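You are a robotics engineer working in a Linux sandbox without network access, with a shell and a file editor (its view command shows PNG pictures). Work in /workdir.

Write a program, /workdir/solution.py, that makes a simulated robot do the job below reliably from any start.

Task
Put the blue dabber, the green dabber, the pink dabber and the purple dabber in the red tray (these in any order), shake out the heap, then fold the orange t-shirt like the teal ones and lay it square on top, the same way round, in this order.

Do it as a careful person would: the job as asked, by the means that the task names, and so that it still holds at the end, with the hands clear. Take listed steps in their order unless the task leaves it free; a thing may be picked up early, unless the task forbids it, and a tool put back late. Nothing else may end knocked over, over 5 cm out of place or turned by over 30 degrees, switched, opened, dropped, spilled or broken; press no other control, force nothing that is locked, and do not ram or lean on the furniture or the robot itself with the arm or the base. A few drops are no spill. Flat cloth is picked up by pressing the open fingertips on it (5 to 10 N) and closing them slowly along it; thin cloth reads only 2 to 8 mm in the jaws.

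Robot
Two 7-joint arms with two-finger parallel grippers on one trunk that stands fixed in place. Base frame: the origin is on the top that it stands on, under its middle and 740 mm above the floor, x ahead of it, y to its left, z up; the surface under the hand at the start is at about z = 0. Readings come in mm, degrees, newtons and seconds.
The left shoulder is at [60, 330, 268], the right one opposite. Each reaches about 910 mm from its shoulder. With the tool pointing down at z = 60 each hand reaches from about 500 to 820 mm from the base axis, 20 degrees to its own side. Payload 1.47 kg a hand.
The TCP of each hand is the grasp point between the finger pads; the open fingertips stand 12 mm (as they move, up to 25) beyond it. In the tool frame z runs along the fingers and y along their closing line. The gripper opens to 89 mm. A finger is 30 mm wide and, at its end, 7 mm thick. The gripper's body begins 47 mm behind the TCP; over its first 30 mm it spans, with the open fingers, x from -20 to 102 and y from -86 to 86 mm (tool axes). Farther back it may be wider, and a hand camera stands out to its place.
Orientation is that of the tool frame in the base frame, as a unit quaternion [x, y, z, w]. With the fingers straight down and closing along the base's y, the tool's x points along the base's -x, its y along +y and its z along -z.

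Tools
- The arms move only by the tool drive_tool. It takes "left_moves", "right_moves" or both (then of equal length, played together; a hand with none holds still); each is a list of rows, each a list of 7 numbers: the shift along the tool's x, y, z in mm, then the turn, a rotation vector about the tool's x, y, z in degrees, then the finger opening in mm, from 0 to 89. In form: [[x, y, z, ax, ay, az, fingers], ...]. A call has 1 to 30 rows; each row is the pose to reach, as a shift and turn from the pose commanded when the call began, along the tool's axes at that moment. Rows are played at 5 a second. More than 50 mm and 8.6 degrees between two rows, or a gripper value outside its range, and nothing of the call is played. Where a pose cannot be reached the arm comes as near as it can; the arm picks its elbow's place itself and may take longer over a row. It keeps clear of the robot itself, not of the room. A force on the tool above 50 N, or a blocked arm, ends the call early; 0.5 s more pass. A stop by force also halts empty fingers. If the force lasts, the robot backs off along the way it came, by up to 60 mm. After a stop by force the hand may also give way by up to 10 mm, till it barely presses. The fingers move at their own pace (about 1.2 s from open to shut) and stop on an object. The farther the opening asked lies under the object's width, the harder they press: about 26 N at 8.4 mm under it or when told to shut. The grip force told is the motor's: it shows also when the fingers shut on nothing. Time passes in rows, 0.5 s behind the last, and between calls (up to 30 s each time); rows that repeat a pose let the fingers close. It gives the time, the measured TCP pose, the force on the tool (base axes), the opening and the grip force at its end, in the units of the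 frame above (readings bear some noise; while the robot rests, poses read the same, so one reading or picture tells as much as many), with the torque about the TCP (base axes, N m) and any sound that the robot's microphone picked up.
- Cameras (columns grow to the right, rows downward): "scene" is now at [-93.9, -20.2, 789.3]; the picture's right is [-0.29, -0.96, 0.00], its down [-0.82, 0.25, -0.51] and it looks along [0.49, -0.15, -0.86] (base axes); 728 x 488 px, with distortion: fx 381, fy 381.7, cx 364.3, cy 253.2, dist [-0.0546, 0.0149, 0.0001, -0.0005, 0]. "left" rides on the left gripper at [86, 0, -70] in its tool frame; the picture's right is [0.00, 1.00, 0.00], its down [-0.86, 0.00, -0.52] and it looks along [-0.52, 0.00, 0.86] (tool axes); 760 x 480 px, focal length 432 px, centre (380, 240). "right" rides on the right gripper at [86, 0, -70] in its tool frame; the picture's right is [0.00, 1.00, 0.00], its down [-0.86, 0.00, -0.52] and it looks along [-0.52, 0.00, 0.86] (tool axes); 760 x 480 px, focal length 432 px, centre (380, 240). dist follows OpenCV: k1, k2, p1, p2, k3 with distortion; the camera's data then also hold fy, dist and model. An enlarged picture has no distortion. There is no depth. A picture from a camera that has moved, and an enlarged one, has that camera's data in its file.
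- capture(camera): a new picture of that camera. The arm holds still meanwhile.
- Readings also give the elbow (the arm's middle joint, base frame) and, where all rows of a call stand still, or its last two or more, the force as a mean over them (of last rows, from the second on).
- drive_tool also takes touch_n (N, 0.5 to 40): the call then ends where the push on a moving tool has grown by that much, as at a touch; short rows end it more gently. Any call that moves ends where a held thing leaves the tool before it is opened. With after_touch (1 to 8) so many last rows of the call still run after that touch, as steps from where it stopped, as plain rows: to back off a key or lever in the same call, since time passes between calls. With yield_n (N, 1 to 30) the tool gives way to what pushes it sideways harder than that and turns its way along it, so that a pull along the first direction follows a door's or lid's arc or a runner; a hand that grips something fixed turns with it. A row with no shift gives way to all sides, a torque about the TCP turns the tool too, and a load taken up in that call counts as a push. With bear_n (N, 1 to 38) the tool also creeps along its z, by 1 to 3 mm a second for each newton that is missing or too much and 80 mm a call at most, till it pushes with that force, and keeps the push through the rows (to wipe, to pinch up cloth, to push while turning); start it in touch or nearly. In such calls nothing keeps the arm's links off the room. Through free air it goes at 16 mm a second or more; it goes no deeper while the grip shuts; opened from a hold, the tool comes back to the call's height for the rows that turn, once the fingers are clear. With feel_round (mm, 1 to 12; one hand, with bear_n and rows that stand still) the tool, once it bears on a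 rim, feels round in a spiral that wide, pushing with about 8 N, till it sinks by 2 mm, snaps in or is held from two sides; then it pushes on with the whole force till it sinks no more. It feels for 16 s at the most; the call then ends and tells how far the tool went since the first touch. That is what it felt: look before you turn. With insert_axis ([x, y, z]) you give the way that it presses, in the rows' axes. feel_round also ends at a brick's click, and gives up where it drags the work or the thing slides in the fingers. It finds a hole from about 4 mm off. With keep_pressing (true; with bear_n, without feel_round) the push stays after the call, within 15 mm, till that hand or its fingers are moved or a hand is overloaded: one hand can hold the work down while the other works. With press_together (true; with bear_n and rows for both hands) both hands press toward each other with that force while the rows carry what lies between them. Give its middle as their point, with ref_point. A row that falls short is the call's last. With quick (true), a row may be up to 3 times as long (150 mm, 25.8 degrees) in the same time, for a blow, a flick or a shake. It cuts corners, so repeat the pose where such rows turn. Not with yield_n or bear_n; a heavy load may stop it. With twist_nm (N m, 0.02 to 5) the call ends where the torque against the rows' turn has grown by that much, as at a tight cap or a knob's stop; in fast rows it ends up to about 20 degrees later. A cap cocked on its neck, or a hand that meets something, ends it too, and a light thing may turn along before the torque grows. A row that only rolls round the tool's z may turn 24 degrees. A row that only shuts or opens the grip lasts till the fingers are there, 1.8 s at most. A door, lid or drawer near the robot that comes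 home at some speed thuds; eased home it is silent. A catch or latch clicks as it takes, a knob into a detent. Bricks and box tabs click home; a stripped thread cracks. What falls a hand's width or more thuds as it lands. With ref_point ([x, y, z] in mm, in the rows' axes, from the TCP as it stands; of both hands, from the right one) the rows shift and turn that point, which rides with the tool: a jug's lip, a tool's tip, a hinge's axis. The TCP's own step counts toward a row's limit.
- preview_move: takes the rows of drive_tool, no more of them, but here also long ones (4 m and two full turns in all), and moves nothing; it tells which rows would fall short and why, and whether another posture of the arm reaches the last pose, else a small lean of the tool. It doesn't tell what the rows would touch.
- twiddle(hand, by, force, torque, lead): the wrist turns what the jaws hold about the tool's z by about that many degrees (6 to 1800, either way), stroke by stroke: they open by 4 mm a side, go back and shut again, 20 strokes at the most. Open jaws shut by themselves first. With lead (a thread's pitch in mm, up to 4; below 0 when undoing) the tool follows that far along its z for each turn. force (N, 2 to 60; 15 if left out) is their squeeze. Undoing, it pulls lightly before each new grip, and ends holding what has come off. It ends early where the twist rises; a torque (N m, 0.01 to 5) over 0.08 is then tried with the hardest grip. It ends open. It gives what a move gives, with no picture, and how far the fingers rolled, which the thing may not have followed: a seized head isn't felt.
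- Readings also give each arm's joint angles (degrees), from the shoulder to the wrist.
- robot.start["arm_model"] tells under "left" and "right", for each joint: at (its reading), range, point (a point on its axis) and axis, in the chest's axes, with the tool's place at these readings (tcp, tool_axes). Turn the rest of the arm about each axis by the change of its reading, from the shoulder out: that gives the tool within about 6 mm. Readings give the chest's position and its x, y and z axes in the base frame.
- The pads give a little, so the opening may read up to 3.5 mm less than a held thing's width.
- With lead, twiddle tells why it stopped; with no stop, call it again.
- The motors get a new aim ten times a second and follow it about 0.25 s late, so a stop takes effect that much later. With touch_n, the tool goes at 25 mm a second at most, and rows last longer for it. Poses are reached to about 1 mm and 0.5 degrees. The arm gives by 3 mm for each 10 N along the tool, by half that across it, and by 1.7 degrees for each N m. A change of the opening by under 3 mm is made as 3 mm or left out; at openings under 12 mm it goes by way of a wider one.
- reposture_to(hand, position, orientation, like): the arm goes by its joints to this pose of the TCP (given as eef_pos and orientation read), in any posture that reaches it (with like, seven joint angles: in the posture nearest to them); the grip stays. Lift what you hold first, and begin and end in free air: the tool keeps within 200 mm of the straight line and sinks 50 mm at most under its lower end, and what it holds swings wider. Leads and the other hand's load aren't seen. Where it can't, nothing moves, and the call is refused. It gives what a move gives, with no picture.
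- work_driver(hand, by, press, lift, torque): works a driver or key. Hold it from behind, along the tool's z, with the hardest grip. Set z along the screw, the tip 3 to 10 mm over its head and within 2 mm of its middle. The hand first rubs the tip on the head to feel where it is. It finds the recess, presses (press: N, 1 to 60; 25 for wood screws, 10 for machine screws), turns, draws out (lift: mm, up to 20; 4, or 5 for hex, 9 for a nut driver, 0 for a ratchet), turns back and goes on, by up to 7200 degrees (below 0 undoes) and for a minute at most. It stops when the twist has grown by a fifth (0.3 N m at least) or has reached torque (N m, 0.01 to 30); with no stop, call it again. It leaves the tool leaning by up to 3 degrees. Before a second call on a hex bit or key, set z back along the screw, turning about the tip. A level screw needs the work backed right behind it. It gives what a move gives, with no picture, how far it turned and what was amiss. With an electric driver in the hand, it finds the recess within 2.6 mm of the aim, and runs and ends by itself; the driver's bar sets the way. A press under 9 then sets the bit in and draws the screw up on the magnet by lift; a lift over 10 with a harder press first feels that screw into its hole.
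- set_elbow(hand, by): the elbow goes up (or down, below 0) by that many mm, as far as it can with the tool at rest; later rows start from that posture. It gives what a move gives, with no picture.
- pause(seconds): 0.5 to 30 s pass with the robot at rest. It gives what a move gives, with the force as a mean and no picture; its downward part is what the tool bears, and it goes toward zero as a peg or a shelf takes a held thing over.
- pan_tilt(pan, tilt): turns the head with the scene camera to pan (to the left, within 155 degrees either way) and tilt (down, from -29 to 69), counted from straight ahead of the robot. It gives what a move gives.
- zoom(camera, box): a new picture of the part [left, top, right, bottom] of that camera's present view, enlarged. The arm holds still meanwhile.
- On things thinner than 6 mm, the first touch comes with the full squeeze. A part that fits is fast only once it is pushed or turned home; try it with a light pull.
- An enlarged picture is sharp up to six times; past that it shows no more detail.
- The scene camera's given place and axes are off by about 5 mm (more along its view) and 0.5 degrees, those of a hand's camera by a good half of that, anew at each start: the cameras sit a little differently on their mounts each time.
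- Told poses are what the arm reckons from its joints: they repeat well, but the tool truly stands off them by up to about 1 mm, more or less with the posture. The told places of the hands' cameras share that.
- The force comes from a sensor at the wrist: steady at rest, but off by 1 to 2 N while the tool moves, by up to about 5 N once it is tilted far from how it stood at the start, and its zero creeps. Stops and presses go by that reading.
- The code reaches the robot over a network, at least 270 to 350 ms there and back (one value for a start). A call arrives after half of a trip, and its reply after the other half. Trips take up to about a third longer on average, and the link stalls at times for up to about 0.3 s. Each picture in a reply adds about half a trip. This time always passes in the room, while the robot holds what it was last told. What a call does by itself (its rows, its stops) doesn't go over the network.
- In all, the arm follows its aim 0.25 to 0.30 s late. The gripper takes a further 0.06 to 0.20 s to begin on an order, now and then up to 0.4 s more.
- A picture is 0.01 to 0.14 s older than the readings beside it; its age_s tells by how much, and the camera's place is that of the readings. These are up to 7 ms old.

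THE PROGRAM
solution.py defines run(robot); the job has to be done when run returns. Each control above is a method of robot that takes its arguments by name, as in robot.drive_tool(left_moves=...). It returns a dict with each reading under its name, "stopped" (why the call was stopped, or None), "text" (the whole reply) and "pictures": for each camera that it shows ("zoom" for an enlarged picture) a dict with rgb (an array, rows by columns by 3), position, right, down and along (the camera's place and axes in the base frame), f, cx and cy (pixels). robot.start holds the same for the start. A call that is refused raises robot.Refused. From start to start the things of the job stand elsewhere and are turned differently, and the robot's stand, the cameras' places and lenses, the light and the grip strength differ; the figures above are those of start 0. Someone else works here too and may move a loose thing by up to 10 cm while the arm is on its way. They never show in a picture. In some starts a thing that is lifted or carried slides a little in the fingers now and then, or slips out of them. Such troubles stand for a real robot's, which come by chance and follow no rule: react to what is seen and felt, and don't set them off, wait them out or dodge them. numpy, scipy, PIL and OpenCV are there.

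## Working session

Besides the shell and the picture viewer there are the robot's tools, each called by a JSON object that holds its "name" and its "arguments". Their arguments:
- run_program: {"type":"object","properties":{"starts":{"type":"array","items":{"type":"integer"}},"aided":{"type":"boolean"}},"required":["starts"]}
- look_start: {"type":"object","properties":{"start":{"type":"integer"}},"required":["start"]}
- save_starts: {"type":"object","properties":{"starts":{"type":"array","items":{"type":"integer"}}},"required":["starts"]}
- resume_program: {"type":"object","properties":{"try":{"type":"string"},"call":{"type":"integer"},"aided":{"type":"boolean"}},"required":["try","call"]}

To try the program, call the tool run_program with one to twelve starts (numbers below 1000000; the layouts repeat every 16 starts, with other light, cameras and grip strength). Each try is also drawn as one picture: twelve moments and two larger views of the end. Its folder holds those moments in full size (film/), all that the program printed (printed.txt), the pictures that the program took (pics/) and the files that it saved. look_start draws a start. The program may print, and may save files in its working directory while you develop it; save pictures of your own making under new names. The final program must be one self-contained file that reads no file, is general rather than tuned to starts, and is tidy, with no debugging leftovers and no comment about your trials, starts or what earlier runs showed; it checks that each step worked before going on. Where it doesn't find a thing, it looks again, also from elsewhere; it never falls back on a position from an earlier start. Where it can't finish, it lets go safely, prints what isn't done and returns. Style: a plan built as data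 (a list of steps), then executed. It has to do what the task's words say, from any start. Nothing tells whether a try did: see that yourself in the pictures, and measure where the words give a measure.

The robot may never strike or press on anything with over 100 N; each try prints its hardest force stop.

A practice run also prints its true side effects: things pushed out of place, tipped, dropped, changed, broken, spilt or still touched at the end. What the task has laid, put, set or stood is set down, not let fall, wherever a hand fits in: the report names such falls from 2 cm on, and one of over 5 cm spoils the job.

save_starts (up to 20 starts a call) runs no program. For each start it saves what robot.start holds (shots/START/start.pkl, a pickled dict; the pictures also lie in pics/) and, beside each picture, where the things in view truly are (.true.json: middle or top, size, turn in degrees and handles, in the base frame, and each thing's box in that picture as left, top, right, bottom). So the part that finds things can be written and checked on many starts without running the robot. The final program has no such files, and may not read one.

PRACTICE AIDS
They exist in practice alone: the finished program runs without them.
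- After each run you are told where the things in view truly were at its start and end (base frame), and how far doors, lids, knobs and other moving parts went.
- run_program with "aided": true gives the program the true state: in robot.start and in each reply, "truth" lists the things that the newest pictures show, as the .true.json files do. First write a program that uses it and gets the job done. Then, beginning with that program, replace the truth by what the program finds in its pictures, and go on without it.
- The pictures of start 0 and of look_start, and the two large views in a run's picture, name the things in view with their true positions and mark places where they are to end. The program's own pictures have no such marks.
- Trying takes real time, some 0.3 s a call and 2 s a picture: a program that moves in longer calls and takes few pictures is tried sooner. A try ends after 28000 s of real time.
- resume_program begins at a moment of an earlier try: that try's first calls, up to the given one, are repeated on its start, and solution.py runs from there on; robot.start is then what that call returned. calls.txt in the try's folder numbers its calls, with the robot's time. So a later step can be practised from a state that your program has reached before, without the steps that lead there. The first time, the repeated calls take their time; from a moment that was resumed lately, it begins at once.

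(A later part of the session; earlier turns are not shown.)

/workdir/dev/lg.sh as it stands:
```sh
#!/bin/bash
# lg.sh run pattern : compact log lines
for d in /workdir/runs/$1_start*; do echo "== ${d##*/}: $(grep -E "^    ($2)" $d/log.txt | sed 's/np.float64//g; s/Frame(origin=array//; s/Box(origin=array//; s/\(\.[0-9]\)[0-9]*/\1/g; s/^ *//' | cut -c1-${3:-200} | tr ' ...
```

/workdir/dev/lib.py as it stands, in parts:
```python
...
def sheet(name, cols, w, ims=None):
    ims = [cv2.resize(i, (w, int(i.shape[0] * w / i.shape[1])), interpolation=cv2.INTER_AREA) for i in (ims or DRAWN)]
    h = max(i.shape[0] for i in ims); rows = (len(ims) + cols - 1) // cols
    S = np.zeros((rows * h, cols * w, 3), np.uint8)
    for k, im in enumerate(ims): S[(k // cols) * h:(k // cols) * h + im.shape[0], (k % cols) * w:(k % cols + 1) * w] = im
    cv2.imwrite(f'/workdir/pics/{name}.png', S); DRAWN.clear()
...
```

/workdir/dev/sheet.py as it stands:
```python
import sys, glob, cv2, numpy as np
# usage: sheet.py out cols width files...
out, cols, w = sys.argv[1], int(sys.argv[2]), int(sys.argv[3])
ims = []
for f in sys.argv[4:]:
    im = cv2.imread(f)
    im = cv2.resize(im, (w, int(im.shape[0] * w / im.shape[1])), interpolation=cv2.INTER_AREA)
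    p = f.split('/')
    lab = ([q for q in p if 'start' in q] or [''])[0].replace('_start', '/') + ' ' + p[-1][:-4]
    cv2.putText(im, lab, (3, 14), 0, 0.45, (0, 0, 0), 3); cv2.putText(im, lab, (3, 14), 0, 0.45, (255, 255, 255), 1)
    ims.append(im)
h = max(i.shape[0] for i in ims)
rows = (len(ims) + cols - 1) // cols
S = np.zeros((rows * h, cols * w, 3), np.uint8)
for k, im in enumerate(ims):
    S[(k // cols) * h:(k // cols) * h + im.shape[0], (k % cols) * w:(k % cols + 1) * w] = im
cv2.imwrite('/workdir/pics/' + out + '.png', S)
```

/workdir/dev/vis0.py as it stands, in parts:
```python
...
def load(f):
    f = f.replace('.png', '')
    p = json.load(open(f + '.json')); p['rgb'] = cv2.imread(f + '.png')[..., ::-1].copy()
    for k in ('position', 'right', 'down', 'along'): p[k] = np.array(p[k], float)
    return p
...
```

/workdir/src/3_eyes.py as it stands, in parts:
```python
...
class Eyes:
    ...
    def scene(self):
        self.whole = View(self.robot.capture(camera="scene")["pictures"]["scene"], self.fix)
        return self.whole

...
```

```bash
cd /workdir && ls runs/016_start1/*.png && python3 dev/sheet.py s 8 250 $(for s in 1 5 4 14; do ls runs/016_start$s/d*.png | head -8; done); for s in 1 5 4 14; do ls runs/016_start$s/d*.png | wc -l; done; dev/lg.sh 016 "print|span|flat|SETB|strip|packet|final" 160
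```

```text
runs/016_start1/d02_corners.png
runs/016_start1/d03_hem.png
runs/016_start1/d04_side.png
runs/016_start1/d05_side.png
runs/016_start1/d06_half.png
runs/016_start1/d07_packet.png
runs/016_start1/d08_final.png
runs/016_start1/film.png
7
7
7
7
== 016_start0: span 427.3;print 597 [[322.0, 206.0], [40.0, 246.0], [6.0, 214.0], [0.0, -180.0], [16.0, -202.0], [298.0, -88.0]];span 514.4;print 1165 [[330.0, -136.0], [344.0, -112.0], [260.0, 86.0], [182.0, 170.0], [20.0, 250.0], [0.0, 236.0], [0.0, -236.0], [28.0, -260.0]];SETBACK the shirt does not come to lie flat;
== 016_start1: span 428.1;print 0 [[22.0, 216.0], [6.0, 198.0], [0.0, -194.0], [32.0, -220.0], [78.0, -222.0], [242.0, -182.0], [296.0, 88.0]];span 300.0;print 1020 [[458.0, 186.0], [390.0, 200.0], [18.0, 166.0], [0.0, 118.0], [0.0, -122.0], [14.0, -148.0], [382.0, -172.0], [434.0, -146.0]];flat? ([91.4, 13.8]), heading=(-7.6)) hem [60.5, 59.3] widths [316.3 315.2 314.9 314.5 314.9 314.9 314.8 313.2 312.2 310.7] top [403.2 422.7 428.8 441.2 418.3] ;strip ([305.1, -15.6]), heading=(-6.6), size=array([428.4, 185.9]), height=0.0);packet ([191.5,  -1.9]), heading=(-6.1), size=array([214.2, 188.3]), height=0.0) 172.8;final ([329.5, 337.8]), heading=(-8.3), size=array([218. , 203.9]), height=0.0) [[ 106.3  101.8];
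== 016_start14: span 424.6;print 0 [[18.0, 214.0], [0.0, 208.0], [0.0, -190.0], [24.0, -218.0], [240.0, -186.0], [298.0, 86.0]];span 292.3;print 966 [[416.0, 208.0], [388.0, 222.0], [0.0, 166.0], [12.0, -146.0], [402.0, -158.0]];flat? ([143.4,  35.3]), heading=(-7.9)) hem [59.4, 60.5] widths [315.5 313.1 314.2 314.5 314.9 314.1 314.1 314.5 313.8 314.7] top [409.1 428.3 428.3 441.8 418.2;strip ([356.8,  10.2]), heading=(-7.4), size=array([428.7, 186.7]), height=0.0);packet ([240.1,  26.8]), heading=(-7.6), size=array([221.8, 195. ]), height=0.0) 179.8;final ([444.8, 321.6]), heading=(0.7), size=array([233.9, 208.4]), height=0.0) [[ 122.9  103.4];
== 016_start15: span 423.3;print 637 [[324.0, 198.0], [44.0, 240.0], [8.0, 212.0], [0.0, -174.0], [16.0, -200.0], [298.0, -88.0]];span 300.0;print 1021 [[458.0, 182.0], [18.0, 162.0], [0.0, 120.0], [0.0, -122.0], [16.0, -144.0], [426.0, -162.0]];SETBACK stopped in row 23 (right hand): the arm was blocked (upper arm on something outside); the commanded pose is now the measured one;
== 016_start2: span 427.9;print 581 [[316.0, 208.0], [40.0, 248.0], [6.0, 216.0], [6.0, -196.0], [20.0, -204.0], [294.0, -86.0]];span 517.2;print 1272 [[20.0, -268.0], [338.0, -140.0], [356.0, -118.0], [272.0, 86.0], [212.0, 170.0], [34.0, 262.0], [0.0, 236.0], [0.0, -238.0]];SETBACK the shirt does not come to lie flat;
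== 016_start4: span 430.4;print 0 [[24.0, 222.0], [10.0, 200.0], [0.0, -194.0], [62.0, -224.0], [234.0, -182.0], [300.0, 92.0]];span 300.0;print 1080 [[448.0, 192.0], [398.0, 204.0], [16.0, 164.0], [0.0, 124.0], [0.0, -122.0], [16.0, -146.0], [368.0, -182.0], [422.0, -130.0]];flat? ([130. ,   2.9]), heading=(-0.1)) hem [58.6, 61.3] widths [312. 313. 313. 313. 312. 312. 312. 311. 310. 310.] top [412.3 428.2 433.  445.8 419.7] False;strip ([347.2,   1.4]), heading=(0.5), size=array([433.2, 181.5]), height=0.0);packet ([231.3,   1.5]), heading=(-1.4), size=array([215. , 193.2]), height=0.0) 173.6;final ([356.8, 304.9]), heading=(-7.1), size=array([204.2, 286.5]), height=0.0) [[  58.   118.2];
== 016_start5: span 432.3;print 0 [[14.0, 218.0], [0.0, -194.0], [18.0, -222.0], [66.0, -230.0], [224.0, -190.0], [254.0, -154.0], [298.0, 88.0]];span 300.0;print 1122 [[452.0, 176.0], [388.0, 186.0], [18.0, 160.0], [0.0, 124.0], [0.0, -126.0], [18.0, -158.0], [410.0, -178.0], [440.0, -60.0]];flat? ([98.8,  4.6]), heading=(-12.7)) hem [60.7, 59.2] widths [316.3 315.4 314.2 314.7 314.2 314.3 313.7 313.  311.2 310.4] top [403.4 424.1 428.4 442.1 417.4];strip ([309. , -43.6]), heading=(-12.5), size=array([429.2, 178. ]), height=0.0);packet ([200.2, -16.7]), heading=(-13.0), size=array([212.3, 185. ]), height=0.0) 171.6;final ([351.1, 259.5]), heading=(12.3), size=array([214.6, 194. ]), height=0.0) [[ 111.3   96.7];
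== 016_start7: span 425.4;print 564 [[316.0, 210.0], [46.0, 252.0], [6.0, 216.0], [0.0, -178.0], [18.0, -206.0], [296.0, -92.0]];span 300.0;print 1030 [[412.0, -158.0], [428.0, -114.0], [422.0, 124.0], [398.0, 206.0], [8.0, 162.0], [0.0, -126.0], [18.0, -156.0], [342.0, -186.0]];flat? ([107.6,   2.4]), heading=(-7.6)) hem [63.5, 55.9] widths [320.  318.3 316.1 406.6 355.7 312.2 310.6 314.9 315.9 316.5] top [411.  433.4 428.2 435.  412.1;SETBACK the shirt does not come to lie flat;
```

```bash
cd /workdir && python3 dev/sheet.py s 7 280 $(for s in 1 5 4 14; do ls runs/016_start$s/d*.png | head -8; done)
```

```text
(no output)
```

View /workdir/pics/s.png

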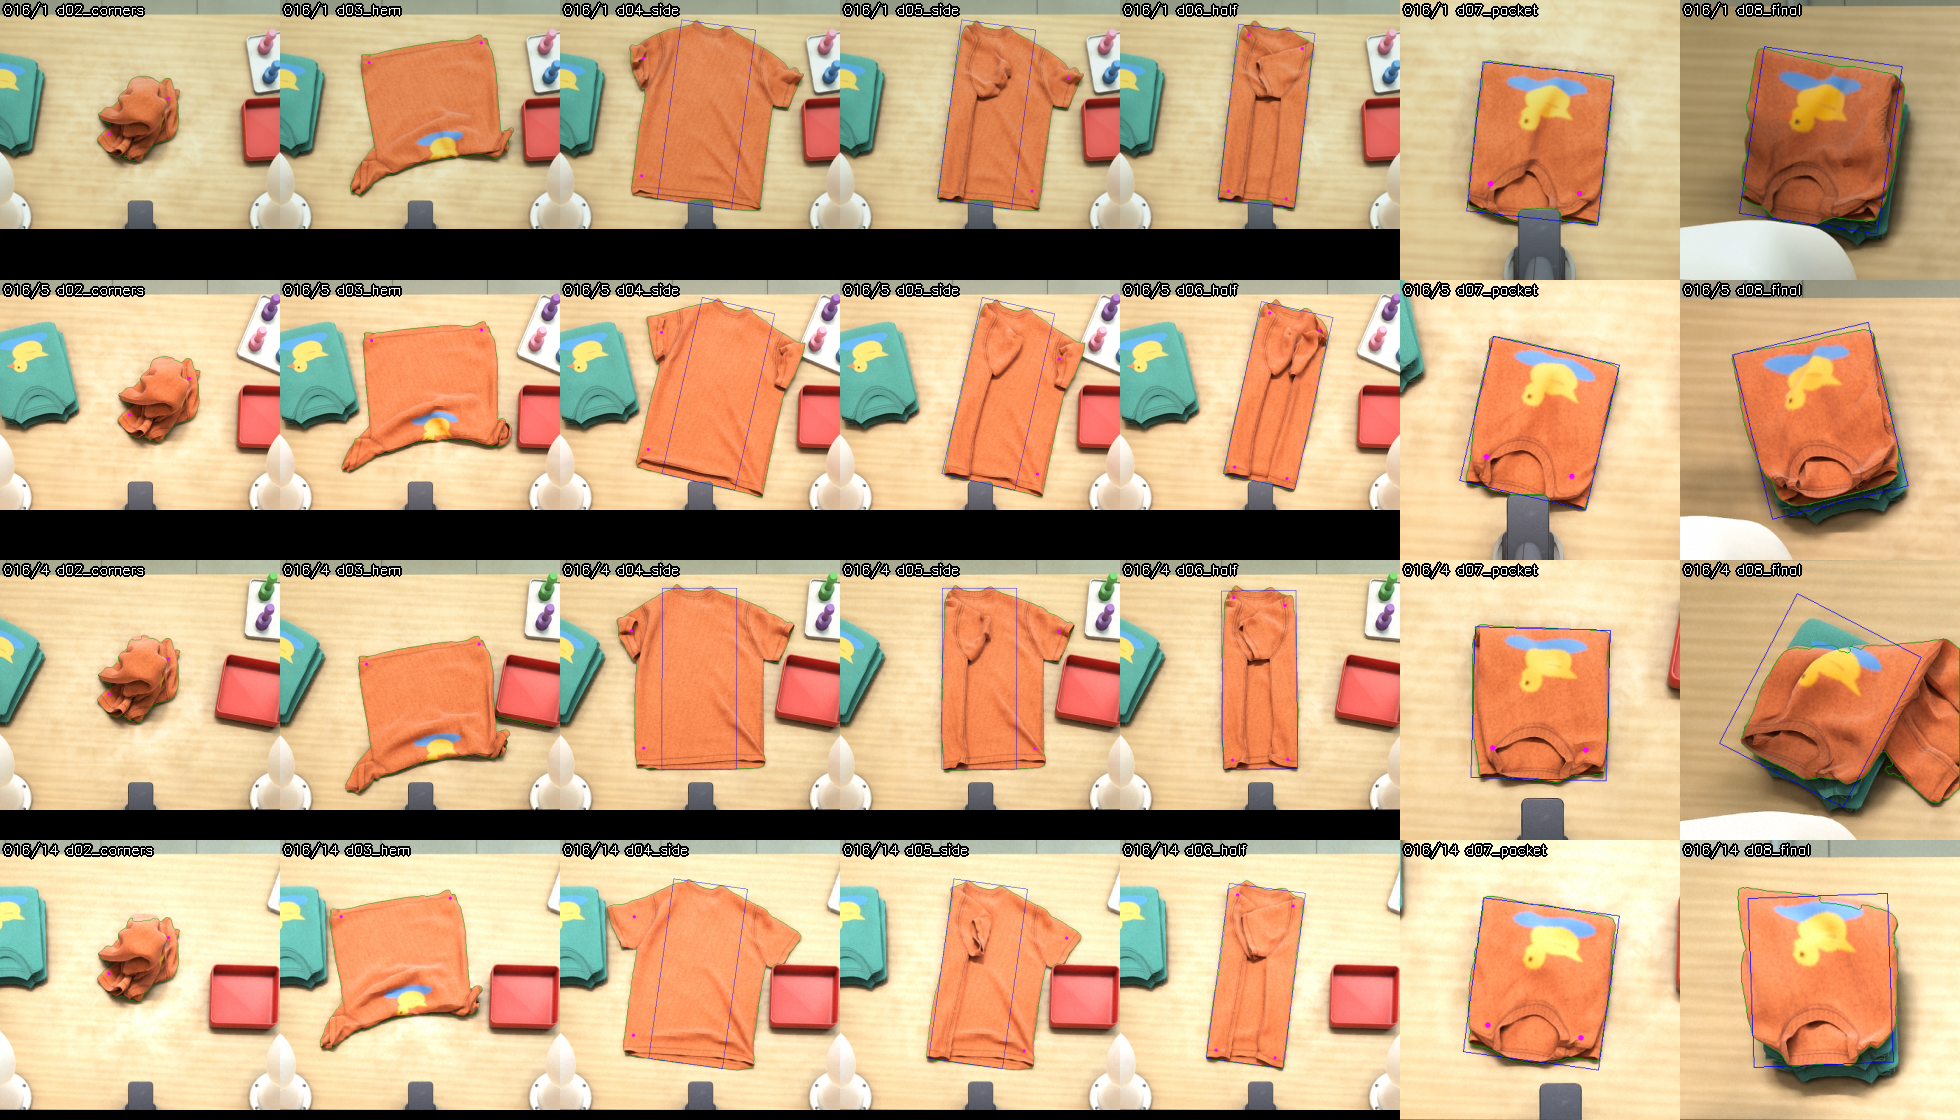

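```bash
cd /workdir && python3 dev/sheet.py s 4 400 $(for s in 0 2 7 15; do ls runs/016_start$s/d*.png | head -8; done); grep -A30 "STEP shake" runs/016_start15/log.txt | cut -c1-260 | tail -22; tail -12 runs/016_start15/log.txt | cut -c1-330
```

```text
#25 drive pinch t=39/90 |l [357,32,30] w4.8 F[-3,2,9] e[144,251] j3,-104 |r [445,-118,27] w2.9 F[0,-2,6] e[176,-272] j3,0 
#26 drive carry t=43/129 |l [329,36,466] w4.3 F[0,0,0] e[60,325] j4,-133 |r [330,-133,468] w2.9 F[0,0,0] e[3,-343] j10,31 
#27 drive carry t=49/193 |l [328,163,466] w4.3 F[0,-3,0] e[6,384] j-6,-145 |r [332,-261,468] w2.9 F[0,3,0] e[-36,-368] j-3,16  touch
    span 423.36277380530555
#28 drive carry t=52/219 |l [330,152,471] w4.3 F[0,-1,0] e[13,376] j-5,-144 |r [330,-252,471] w2.9 F[0,1,0] e[-37,-364] j-1,17 
    print 637 [[324.0, 198.0], [44.0, 240.0], [8.0, 212.0], [0.0, -174.0], [16.0, -200.0], [298.0, -88.0]]
    place (np.float64(362.26660496340014), Frame(origin=array([360., -45.]), heading=262))
#30 drive carry t=58/286 |l [213,131,40] w4.1 F[0,0,1] e[4,341] j24,-57 |r [548,79,38] w2.9 F[0,0,0] e[240,-164] j-5,-44 
#31 drive release t=60/297 |l [214,134,40] w22.1 F[0,0,0] e[4,342] j24,-58 |r [550,83,39] w21.6 F[0,0,0] e[242,-163] j-5,-44 
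#32 drive release t=62/309 |l [215,137,100] w22.1 F[0,0,0] e[-54,386] j20,-58 |r [550,87,99] w21.6 F[0,0,0] e[232,-172] j-5,-44 
#33 drive park t=63/311 |l [216,135,146] w22.1 F[0,0,0] e[-59,379] j21,-57 |r [550,87,145] w21.6 F[0,0,0] e[225,-179] j-4,-43 
#34 repos park t=66/314 |r [431,-379,296] w21.6 F[0,0,0] e[8,-324] j-0,-8 
#35 repos park t=69/318 |l [430,379,295] w22.1 F[0,0,0] e[8,323] j-0,-8 
    truth [[149, -148, 8], [447, -209, 11], [569, 87, 7], [192, 130, 11]] neck [344.0, -18.0, 2.0] open 0.65 top 38.0 mid [338.0, 5.0, 9.0] corners [[581, 98], [184, 137], [149, -148], [447, -209]]
    tray [ 326.4 -323.7  -10. ]
    palette Box(origin=array([ 555. , -355.2]), heading=np.float64(-0.75), size=array([138.5, 159.6]), height=0.0)
    pile Box(origin=array([438.3, 255.8]), heading=-13.563461303710938, size=array([229., 189.]), height=42.0) 42.153183662511324
    place (np.float64(1593.6290160488275), Frame(origin=array([190., -20.]), heading=-12))
    heading -101.32329248565266 274.3071856976353
#41 repos pinch t=74/327 |l [428,-210,144] w22.1 F[0,0,0] e[192,137] j0,44 
#42 repos pinch t=78/331 |r [164,-148,144] w21.6 F[0,0,0] e[-1,-424] j2,70 
    fresh 0
#47 drive carry t=93/392 |l [330,84,497] w2.9 F[0,0,0] e[52,340] j-2,133 |r [331,-183,497] w2.4 F[0,0,0] e[72,-440] j-31,-42 
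#48 drive carry t=94/400 |l [330,100,496] w2.9 F[0,-2,0] e[45,348] j-3,131 |r [331,-200,496] w2.4 F[0,2,0] e[69,-449] j-31,-43 
    span 300.0
#49 drive carry t=97/412 |l [330,92,497] w2.9 F[0,0,0] e[51,346] j-4,133 |r [332,-192,497] w2.4 F[0,0,0] e[73,-444] j-32,-42 
    print 1021 [[458.0, 182.0], [18.0, 162.0], [0.0, 120.0], [0.0, -122.0], [16.0, -144.0], [426.0, -162.0]]
#51 drive carry t=103/448 |l [332,96,115] w2.9 F[1,-1,1] e[59,334] j-2,120 |r [276,-185,115] w2.4 F[0,0,0] e[-132,-197] j-120,-83 the right upper arm leant on something, up to 79 N / stopped in row 23 (right hand): the arm was blocked (upper arm on something outside); the commanded pose is now the measured one
    SETBACK stopped in row 23 (right hand): the arm was blocked (upper arm on something outside); the commanded pose is now the measured one
#52 drive set_down t=105/459 |l [332,96,275] w2.9 F[0,-1,0] e[12,374] j-1,119 |r [279,-183,274] w2.4 F[0,1,0] e[-100,-189] j-135,-79 the right upper arm leant on something, up to 37 N
#53 drive set_down t=111/487 |l [273,90,182] w2.9 F[0,0,0] e[-1,385] j4,125 |r [235,-186,180] w2.4 F[0,1,0] e[-122,-196] j-125,-74 the right upper arm leant on something, up to 50 N / stopped in row 21 (right hand): the arm was blocked (upper arm on something outside); the commanded pose is now the measured one
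#54 drive open_hands t=112/494 |l [273,90,182] w29.5 F[0,0,0] e[-2,386] j4,125 |r [234,-186,180] w29.5 F[0,0,0] e[-130,-199] j-126,-75 
#55 repos park t=116/499 |l [430,380,296] w29.5 F[0,0,0] e[7,324] j-0,-8 
#56 repos park t=120/502 |r [430,-379,295] w29.5 F[0,0,0] e[7,-324] j-0,-7 
```

View /workdir/pics/s.png

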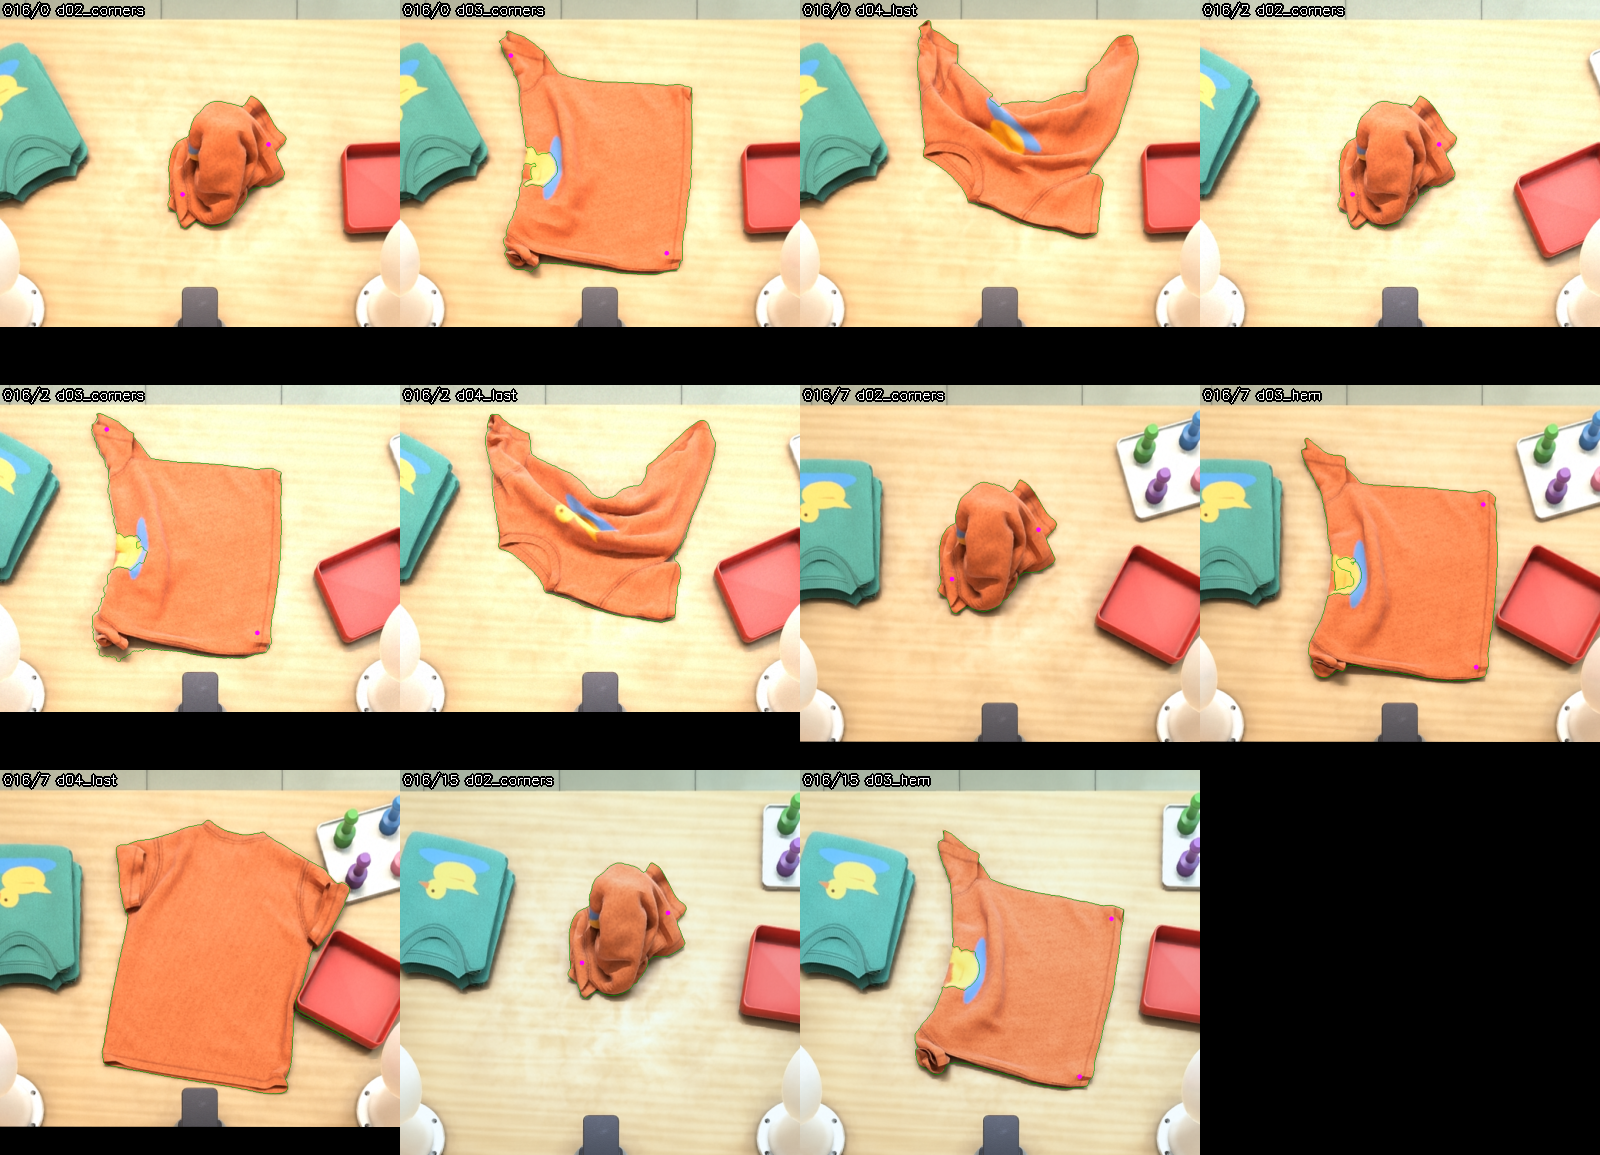

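```bash
cd /workdir && for s in 1 4 14 5; do echo == $s; sed -n '/STEP fold the shirt in half/,$p' runs/016_start$s/log.txt | grep -v "park\|fresh\|STEP" | cut -c1-175; done; grep -B3 -A8 "print 1030" runs/016_start7/log.txt | cut -c1-170
```

```text
== 1
    truth [[93, -18, 11], [106, 52, 25], [407, -57, 14], [432, 2, 15]] neck [521.0, -29.0, 2.0] open 0.54 top 33.0 mid [319.0, -16.0, 8.0] corners [[517, 43], [103, 102], [79,
    strip Box(origin=array([305.1, -15.6]), heading=np.float64(-6.6697780656609815), size=array([428.4, 185.9]), height=0.0)
#97 repos pinch t=190/690 |l [522,25,145] w20.0 F[0,1,-1] e[187,247] j1,117 
#98 repos pinch t=193/694 |r [489,-104,145] w20.0 F[-1,0,0] e[145,-285] j-0,124 
#100 drive pinch t=196/697 |l [522,25,86] w40.0 F[1,1,0] e[206,235] j0,117 |r [489,-104,86] w40.0 F[0,0,1] e[170,-272] j-0,124 
#101 drive pinch t=199/706 |l [522,25,31] w40.0 F[1,0,0] e[226,222] j0,117 |r [489,-104,31] w40.0 F[0,0,1] e[198,-257] j-0,124 
#102 drive pinch t=202/723 |l [508,26,29] w3.2 F[2,0,5] e[218,223] j0,118 |r [474,-101,29] w2.4 F[0,1,5] e[190,-258] j-0,126 
#103 drive fold_in_half t=205/748 |l [119,79,46] w2.8 F[0,-2,1] e[15,363] j24,118 |r [102,-63,46] w2.0 F[0,3,0] e[14,-352] j30,134 
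#104 drive fold_in_half t=207/757 |l [114,80,46] w24.0 F[0,1,0] e[14,365] j24,119 |r [97,-63,46] w24.0 F[0,0,0] e[13,-354] j30,135 
#105 drive fold_in_half t=209/768 |l [85,83,104] w24.0 F[0,0,0] e[-16,445] j22,123 |r [68,-59,105] w24.0 F[0,0,0] e[-15,-421] j28,139 
    truth [[94, -17, 6], [103, 48, 9], [228, 4, 6], [224, -47, 15]] neck [81.0, 32.0, 10.0] open 0.28 top 43.0 mid [201.0, -2.0, 16.0] corners [[301, 76], [105, 102], [79, -83
    pile Box(origin=array([332.2, 337.6]), heading=-8.379425048828125, size=array([229., 189.]), height=42.0) 43.02688932625227
    packet Box(origin=array([191.5,  -1.9]), heading=np.float64(-6.1697780656609815), size=array([214.2, 188.3]), height=0.0) 172.84828700394306
#113 repos pinch t=224/789 |l [106,82,146] w24.0 F[0,1,0] e[22,472] j4,142 
#114 repos pinch t=228/792 |r [90,-66,145] w24.0 F[0,0,0] e[33,-458] j4,157 
#116 drive pinch t=231/797 |l [107,83,95] w60.0 F[0,1,0] e[28,436] j5,141 |r [91,-66,96] w60.0 F[0,0,0] e[38,-420] j5,156 
#117 drive pinch t=234/804 |l [107,82,40] w60.0 F[0,1,0] e[44,368] j6,141 |r [91,-66,40] w60.0 F[0,0,0] e[49,-353] j7,156 
#118 drive pinch t=238/834 |l [133,68,32] w4.0 F[2,2,9] e[54,336] j4,137 |r [118,-57,32] w4.8 F[-2,1,8] e[56,-329] j5,153 
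#119 drive lay_on_pile t=241/859 |l [290,55,271] w4.0 F[1,0,-1] e[33,392] j-9,117 |r [276,-78,271] w4.4 F[0,0,0] e[24,-420] j-11,131 
#120 drive lay_on_pile t=244/888 |l [436,390,271] w4.0 F[1,1,-1] e[13,437] j-47,72 |r [415,255,270] w4.4 F[0,0,-1] e[168,-134] j-7,135 
#121 drive lay_on_pile t=247/915 |l [277,414,75] w4.0 F[0,0,7] e[-107,441] j-54,75 |r [257,282,74] w4.4 F[-1,0,7] e[119,-98] j-7,147 
#122 drive lay_on_pile t=250/936 |l [253,426,172] w60.0 F[1,1,-1] e[-170,432] j-38,68 |r [231,275,170] w60.0 F[0,0,0] e[105,-126] j-7,150 
    truth [[234, 321, 46], [252, 393, 51], [377, 349, 50], [366, 283, 50]] neck [223.0, 372.0, 46.0] open 0.28 top 90.0 mid [342.0, 334.0, 56.0] corners [[447, 408], [256, 447
    final Box(origin=array([329.5, 337.8]), heading=np.float64(-8.379425048828125), size=array([218. , 203.9]), height=0.0) [[ 106.3  101.8]
 [-111.7  101.8]
 [-111.7 -102.1]
 [ 106.3 -102.1]]
== 4
    truth [[151, -21, 17], [140, 36, 18], [471, -14, 11], [478, 50, 17]] neck [566.0, 15.0, 2.0] open 0.52 top 29.0 mid [364.0, 3.0, 8.0] corners [[547, -78], [571, 63], [129,
    strip Box(origin=array([347.2,   1.4]), heading=np.float64(0.5590147756406519), size=array([433.2, 181.5]), height=0.0)
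#93 repos pinch t=189/652 |l [567,63,146] w19.6 F[0,0,0] e[210,252] j1,119 
#94 repos pinch t=193/656 |r [547,-61,146] w20.0 F[0,1,0] e[195,-256] j0,118 
#96 drive pinch t=196/660 |l [567,64,86] w39.6 F[0,0,0] e[227,244] j1,118 |r [547,-60,86] w40.0 F[0,1,0] e[214,-245] j0,118 
#97 drive pinch t=200/668 |l [567,63,31] w40.0 F[0,0,0] e[246,233] j0,118 |r [547,-61,32] w40.0 F[0,1,0] e[234,-233] j-0,118 
#98 drive pinch t=202/684 |l [552,62,28] w3.2 F[1,0,6] e[238,234] j0,119 |r [533,-61,30] w4.1 F[1,1,5] e[227,-235] j-0,119 
#99 drive fold_in_half t=206/708 |l [149,68,44] w2.4 F[0,0,0] e[25,336] j26,122 |r [150,-66,44] w2.8 F[-1,2,2] e[30,-336] j22,123 
#100 drive fold_in_half t=207/719 |l [144,68,45] w23.7 F[0,0,0] e[22,340] j26,122 |r [145,-68,44] w23.7 F[0,1,0] e[28,-339] j22,123 
#101 drive fold_in_half t=209/730 |l [115,68,103] w23.7 F[0,0,0] e[-18,410] j24,126 |r [116,-68,102] w23.7 F[0,1,0] e[-14,-410] j23,125 
    truth [[152, -21, 15], [141, 38, 11], [264, -4, 20], [239, -2, 5]] neck [126.0, 14.0, 10.0] open 0.28 top 48.0 mid [244.0, -1.0, 15.0] corners [[329, -97], [332, 88], [129
    pile Box(origin=array([370.1, 356.1]), heading=-27.4256591796875, size=array([229., 189.]), height=42.0) 44.38309397403259
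    packet Box(origin=array([231.3,   1.5]), heading=np.float64(-1.440985224359348), size=array([215. , 193.2]), height=0.0) 173.63697070581776
#109 repos pinch t=224/747 |l [139,80,146] w23.7 F[0,0,0] e[9,456] j3,139 
#110 repos pinch t=228/750 |r [135,-73,145] w23.7 F[0,1,0] e[14,-451] j3,143 
#112 drive pinch t=231/754 |l [140,80,95] w59.6 F[0,1,0] e[20,419] j5,139 |r [136,-73,95] w59.6 F[0,1,0] e[25,-413] j5,143 
#113 drive pinch t=234/762 |l [139,81,40] w59.6 F[0,0,0] e[43,356] j6,139 |r [136,-73,41] w59.6 F[0,1,1] e[46,-351] j6,143 
#114 drive pinch t=237/785 |l [166,69,32] w5.6 F[-2,1,10] e[57,327] j4,135 |r [161,-63,32] w5.2 F[-3,0,9] e[59,-324] j4,139 
#115 drive lay_on_pile t=240/809 |l [326,66,271] w3.2 F[0,0,0] e[36,373] j-8,116 |r [323,-70,271] w4.8 F[0,1,0] e[33,-380] j-8,119 
#116 drive lay_on_pile t=243/831 |l [486,371,273] w3.2 F[-1,0,0] e[61,383] j-46,47 |r [425,248,270] w4.8 F[0,1,0] e[175,-134] j-6,154 
#117 drive lay_on_pile t=246/857 |l [342,448,77] w3.2 F[0,0,3] e[-5,421] j-58,46 |r [283,325,73] w4.8 F[-1,1,2] e[142,-70] j-4,167 
#118 drive lay_on_pile t=250/876 |l [324,467,175] w60.3 F[0,0,0] e[-91,429] j-45,44 |r [256,328,169] w60.3 F[0,1,0] e[126,-86] j-4,170 
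    truth [[343, 138, 17], [290, 179, 9], [382, 317, 60], [397, 306, 66]] neck [284.0, 413.0, 47.0] open 0.37 top 87.0 mid [374.0, 285.0, 44.0] corners [[462, 172], [407, 418]
    final Box(origin=array([356.8, 304.9]), heading=np.float64(-7.1756591796875), size=array([204.2, 286.5]), height=0.0) [[  58.   118.2]
 [-133.5   47.5]
 [ -34.4 -221.2]
 [ 157.1 -150.5]]
== 14
    truth [[156, 12, 14], [156, 84, 14], [485, 19, 17], [497, 38, 20]] neck [571.0, -13.0, 2.0] open 0.54 top 32.0 mid [373.0, 10.0, 8.0] corners [[562, 80], [157, 132], [132,
    strip Box(origin=array([356.8,  10.2]), heading=np.float64(-7.441826442538072), size=array([428.7, 186.7]), height=0.0)
#93 repos pinch t=186/641 |l [572,52,144] w19.5 F[0,0,0] e[215,246] j0,111 
#94 repos pinch t=190/644 |r [545,-83,145] w20.0 F[0,0,0] e[189,-265] j0,124 
#96 drive pinch t=193/647 |l [572,52,86] w39.7 F[0,0,0] e[231,237] j0,111 |r [545,-83,86] w40.0 F[0,0,0] e[210,-254] j0,124 
#97 drive pinch t=196/655 |l [572,52,31] w39.7 F[0,0,0] e[249,227] j0,111 |r [545,-83,31] w40.0 F[0,0,1] e[232,-243] j-0,124 
#98 drive pinch t=198/669 |l [557,53,28] w3.2 F[2,0,6] e[241,229] j-0,112 |r [530,-80,29] w2.4 F[2,0,5] e[224,-243] j0,125 
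#99 drive fold_in_half t=202/694 |l [172,107,45] w3.2 F[0,-2,0] e[10,363] j18,107 |r [154,-36,44] w2.4 F[0,1,1] e[46,-311] j26,134 
#100 drive fold_in_half t=204/705 |l [167,108,46] w24.0 F[0,0,0] e[7,368] j18,107 |r [148,-36,45] w24.3 F[0,0,0] e[43,-313] j27,134 
#101 drive fold_in_half t=206/716 |l [139,110,104] w24.0 F[0,0,0] e[-29,417] j20,112 |r [120,-32,104] w24.3 F[0,0,0] e[5,-372] j24,136 
    truth [[157, 13, 10], [155, 82, 7], [275, 22, 16], [284, 27, 4]] neck [130.0, 45.0, 10.0] open 0.28 top 43.0 mid [254.0, 25.0, 15.0] corners [[351, 106], [158, 132], [133,
    pile Box(origin=array([441.1, 319.8]), heading=2.0215113162994385, size=array([229., 189.]), height=42.0) 40.706235683814576
    packet Box(origin=array([240.1,  26.8]), heading=np.float64(-7.691826442538072), size=array([221.8, 195. ]), height=0.0) 179.84696788886168
#109 repos pinch t=221/733 |l [156,112,144] w24.0 F[0,0,0] e[22,435] j-3,130 
#110 repos pinch t=225/736 |r [133,-37,145] w24.3 F[0,0,0] e[32,-411] j4,152 
#112 drive pinch t=228/739 |l [155,115,94] w60.0 F[0,0,0] e[20,433] j-2,129 |r [133,-37,95] w59.5 F[0,0,0] e[41,-373] j5,152 
#113 drive pinch t=231/745 |l [154,117,40] w60.0 F[0,0,0] e[35,391] j-1,129 |r [134,-36,40] w59.5 F[0,0,0] e[59,-316] j6,153 
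#114 drive pinch t=234/763 |l [178,103,31] w4.5 F[-3,0,9] e[52,352] j-3,126 |r [160,-29,32] w0.0 F[-3,-1,8] e[70,-296] j4,149 
#115 drive pinch t=235/777 |r [134,-39,62] w60.0 F[0,0,0] e[48,-344] j7,151 
#116 drive pinch t=236/785 |r [142,-37,61] w60.0 F[0,0,0] e[51,-339] j6,150 
#117 drive pinch t=238/798 |r [142,-37,36] w60.0 F[0,0,0] e[61,-311] j7,151 
#118 drive pinch t=241/821 |r [168,-29,32] w5.1 F[-4,-1,12] e[71,-294] j5,148 
#119 drive lay_on_pile t=244/844 |l [338,83,270] w4.0 F[0,0,0] e[38,381] j-12,108 |r [320,-55,270] w3.5 F[0,0,0] e[40,-372] j-8,127 
#120 drive lay_on_pile t=247/865 |l [528,393,272] w4.0 F[0,0,0] e[107,341] j-46,65 |r [529,246,266] w3.5 F[0,0,0] e[204,-143] j-5,117 
#121 drive lay_on_pile t=250/886 |l [366,387,74] w4.0 F[0,0,3] e[32,396] j-48,80 |r [372,249,77] w3.5 F[0,0,0] e[167,-106] j-5,128 
#122 drive lay_on_pile t=253/903 |l [341,395,172] w59.5 F[0,0,0] e[-65,427] j-37,81 |r [346,238,176] w59.5 F[0,0,0] e[147,-136] j-6,129 
    truth [[388, 367, 43], [366, 364, 46], [478, 320, 68], [472, 271, 64]] neck [333.0, 323.0, 43.0] open 0.27 top 92.0 mid [460.0, 325.0, 62.0] corners [[535, 415], [360, 409
    final Box(origin=array([444.8, 321.6]), heading=np.float64(0.7715113162994385), size=array([233.9, 208.4]), height=0.0) [[ 122.9  103.4]
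 [-110.9  108.5]
 [-115.5  -99.8]
 [ 118.4 -104.9]]
== 5
    truth [[98, -17, 5], [110, 32, 16], [443, -90, 19], [442, -95, 19]] neck [520.0, -80.0, 2.0] open 0.51 top 50.0 mid [322.0, -48.0, 9.0] corners [[523, -9], [116, 88], [78,
    strip Box(origin=array([309. , -43.6]), heading=np.float64(-12.53309814873831), size=array([429.2, 178. ]), height=0.0)
#94 repos pinch t=185/640 |l [530,-28,145] w19.9 F[0,0,0] e[206,222] j1,115 
#95 repos pinch t=189/643 |r [486,-148,145] w19.9 F[0,0,0] e[132,-303] j8,126 
#97 drive pinch t=192/646 |l [530,-28,86] w40.1 F[0,0,1] e[221,210] j1,115 |r [486,-148,86] w40.1 F[0,0,0] e[163,-294] j7,127 
#98 drive pinch t=195/654 |l [529,-28,31] w40.1 F[0,0,0] e[236,198] j1,115 |r [487,-148,31] w40.1 F[0,0,0] e[195,-284] j6,128 
#99 drive pinch t=198/672 |l [514,-25,28] w3.6 F[-1,0,7] e[229,201] j1,116 |r [471,-144,28] w2.9 F[2,0,4] e[188,-283] j7,130 
#100 drive fold_in_half t=202/699 |l [132,62,42] w2.9 F[0,0,1] e[29,338] j23,114 |r [104,-66,45] w2.9 F[0,0,0] e[-3,-349] j40,135 
#101 drive fold_in_half t=203/709 |l [127,64,42] w24.0 F[0,0,0] e[27,341] j24,115 |r [99,-65,46] w23.5 F[0,0,0] e[-5,-351] j40,136 
#102 drive fold_in_half t=206/720 |l [98,70,100] w24.0 F[0,0,0] e[-8,424] j21,118 |r [70,-58,104] w23.5 F[1,0,0] e[-38,-416] j37,140 
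    truth [[98, -17, 4], [114, 37, 8], [219, -28, 5], [234, -88, 14]] neck [98.0, 22.0, 9.0] open 0.27 top 40.0 mid [209.0, -21.0, 15.0] corners [[313, 56], [116, 90], [78, -8
    pile Box(origin=array([349.8, 257. ]), heading=13.575373649597168, size=array([229., 189.]), height=42.0) 41.70421838948705
    packet Box(origin=array([200.2, -16.7]), heading=np.float64(-13.03309814873831), size=array([212.3, 185. ]), height=0.0) 171.60638488225402
#110 repos pinch t=220/738 |l [126,76,145] w24.0 F[0,0,0] e[17,457] j3,131 
#111 repos pinch t=225/741 |r [94,-67,145] w23.5 F[0,0,0] e[31,-459] j4,163 
#113 drive pinch t=228/745 |l [126,75,95] w60.0 F[0,0,0] e[27,419] j4,130 |r [94,-66,95] w59.5 F[0,0,0] e[36,-419] j5,163 
#114 drive pinch t=231/753 |l [126,75,40] w60.0 F[0,0,0] e[46,354] j6,130 |r [93,-68,40] w59.5 F[0,0,0] e[48,-355] j7,162 
#115 drive pinch t=234/782 |l [151,58,33] w4.8 F[0,0,9] e[59,323] j4,127 |r [121,-62,32] w6.7 F[-2,0,9] e[54,-333] j5,159 
#116 drive lay_on_pile t=237/804 |l [305,25,272] w4.3 F[0,-1,0] e[48,362] j-7,111 |r [278,-102,270] w6.0 F[0,0,-1] e[12,-433] j-11,135 
#117 drive lay_on_pile t=240/829 |l [428,343,273] w4.1 F[0,-1,0] e[8,409] j-34,95 |r [460,214,268] w6.0 F[0,1,0] e[184,-140] j-10,108 
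#118 drive lay_on_pile t=243/858 |l [272,306,75] w4.3 F[-1,0,7] e[-77,430] j-30,109 |r [302,182,78] w6.0 F[-1,0,3] e[123,-155] j-9,116 
#119 drive lay_on_pile t=246/881 |l [247,308,172] w60.0 F[0,0,0] e[-116,461] j-22,109 |r [280,165,176] w60.5 F[0,0,0] e[103,-204] j-10,120 
    truth [[258, 207, 46], [252, 269, 53], [368, 254, 47], [415, 205, 51]] neck [244.0, 249.0, 56.0] open 0.27 top 83.0 mid [361.0, 258.0, 55.0] corners [[461, 183], [430, 372
    final Box(origin=array([351.1, 259.5]), heading=np.float64(12.325373649597168), size=array([214.6, 194. ]), height=0.0) [[ 111.3   96.7]
 [-103.2  101.4]
 [-107.5  -92.6]
 [ 107.   -97.2]]
#48 drive carry t=95/384 |l [332,169,498] w3.6 F[0,-2,0] e[13,361] j-1,-59 |r [328,-130,498] w3.1 F[0,2,0] e[58,-390] j-22,-44 
    span 300.0
#49 drive carry t=98/399 |l [332,162,498] w3.6 F[0,0,0] e[16,358] j-0,-58 |r [328,-123,498] w3.1 F[0,0,-1] e[60,-387] j-22,-44 
    print 1030 [[412.0, -158.0], [428.0, -114.0], [422.0, 124.0], [398.0, 206.0], [8.0, 162.0], [0.0, -126.0], [18.0, -156.0], [342.0, -186.0]]
#51 drive carry t=105/441 |l [169,147,35] w3.6 F[0,0,0] e[0,384] j13,-50 |r [110,-133,33] w3.6 F[1,0,0] e[49,-410] j-5,1 
#52 drive release t=106/450 |l [165,147,35] w21.6 F[0,0,0] e[-1,385] j14,-49 |r [106,-132,33] w21.6 F[0,0,0] e[50,-411] j-4,1 
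#53 drive release t=109/461 |l [123,154,95] w21.6 F[0,0,-1] e[-41,458] j16,-42 |r [62,-123,93] w21.6 F[0,0,0] e[52,-486] j2,10 
#54 drive park t=110/462 |l [124,152,143] w21.6 F[0,0,-1] e[-44,456] j15,-41 |r [62,-121,142] w21.6 F[0,0,0] e[55,-486] j1,11 
#55 repos park t=112/464 |l [430,381,295] w21.6 F[0,0,0] e[8,325] j-1,-8 
#56 repos park t=115/466 |r [430,-380,296] w21.6 F[0,0,0] e[8,-324] j-0,-8 
    truth [[99, -148, 11], [141, 164, 8], [498, 103, 18], [423, -221, 32]] neck [535.0, -59.0, 2.0] open 0.92 top 40.0 mid [338.0, -29.0, 5.0] corners [[507, 144], [141, 
    tray [ 255.9 -257.7  -28. ]
```

```bash
cd /workdir && ls runs/016_start5/film/ && ls runs/016_start5/pics | tail -5 && cat runs/016_start5/pics/$(ls runs/016_start5/pics | grep true | tail -1) 2>/dev/null | head -c 1500; python3 - <<'E'
import json,glob
for o in json.load(open(glob.glob('/workdir/shots/5/pics/*scene.true.json')[0]))['things']:
    if 'shirt' in o['name']: print(o)
for o in json.load(open(glob.glob('/workdir/shots/0/pics/*scene.true.json')[0]))['things']:
    if 'teal' in o['name']: print(o)
E
```

```text
00_0s.png
01_15s.png
02_29s.png
03_53s.png
04_70s.png
05_87s.png
06_106s.png
07_124s.png
08_149s.png
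09_189s.png
10_228s.png
11_253s.png
136_zoom.png
139_zoom.json
139_zoom.png
152_zoom.json
152_zoom.png
{'name': 'orange t-shirt', 'centre': [295.0, -53.0, 33.0], 'corners': [[400.0, -116.0, 4.0], [309.0, 54.0, 8.0], [200.0, 0.0, 30.0], [298.0, -144.0, 4.0]], 'top_z': 116.0, 'own_corners': [[369.0, -55.0, 2.0], [305.0, -60.0, 2.0], [254.0, 44.0, 1.0], [352.0, -131.0, 1.0]], 'lies_open': 0.2, 'neck': [206.0, -36.0, 2.0], 'box': [265, 239, 348, 327]}
{'name': 'folded teal t-shirt', 'centre': [365.0, 315.0, 31.0], 'size': [189.0, 229.0, 21.0], 'yaw': 118.0, 'tilt': 0, 'foot_top_z': [21.0, 42.0], 'box': [103, 246, 215, 356]}
```

View /workdir/runs/016_start5/film.png

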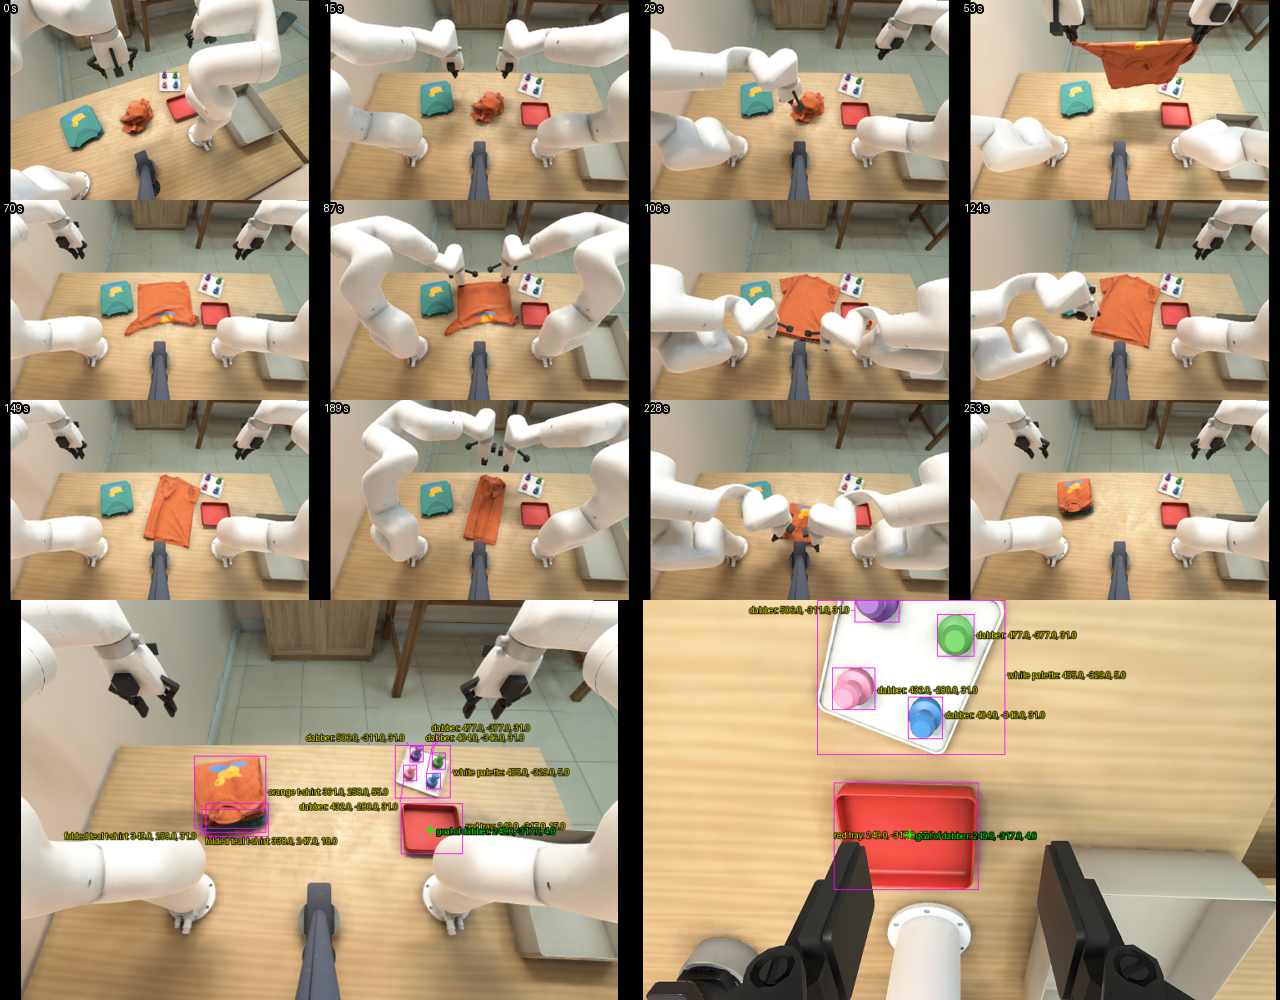

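```bash
cd /workdir && cat > /tmp/a.py <<'E'
exec(open('dev/lib.py').read())
ims=[]
for s in (14,1,4):
    for n in ('d04_side','d05_side','d06_half'):
        im=cv2.imread(f'runs/016_start{s}/{n}.png'); ims.append(im[30:300,90:610])
sheet('s',3,620,ims)
E
python3 /tmp/a.py
```

```text
(no output)
```

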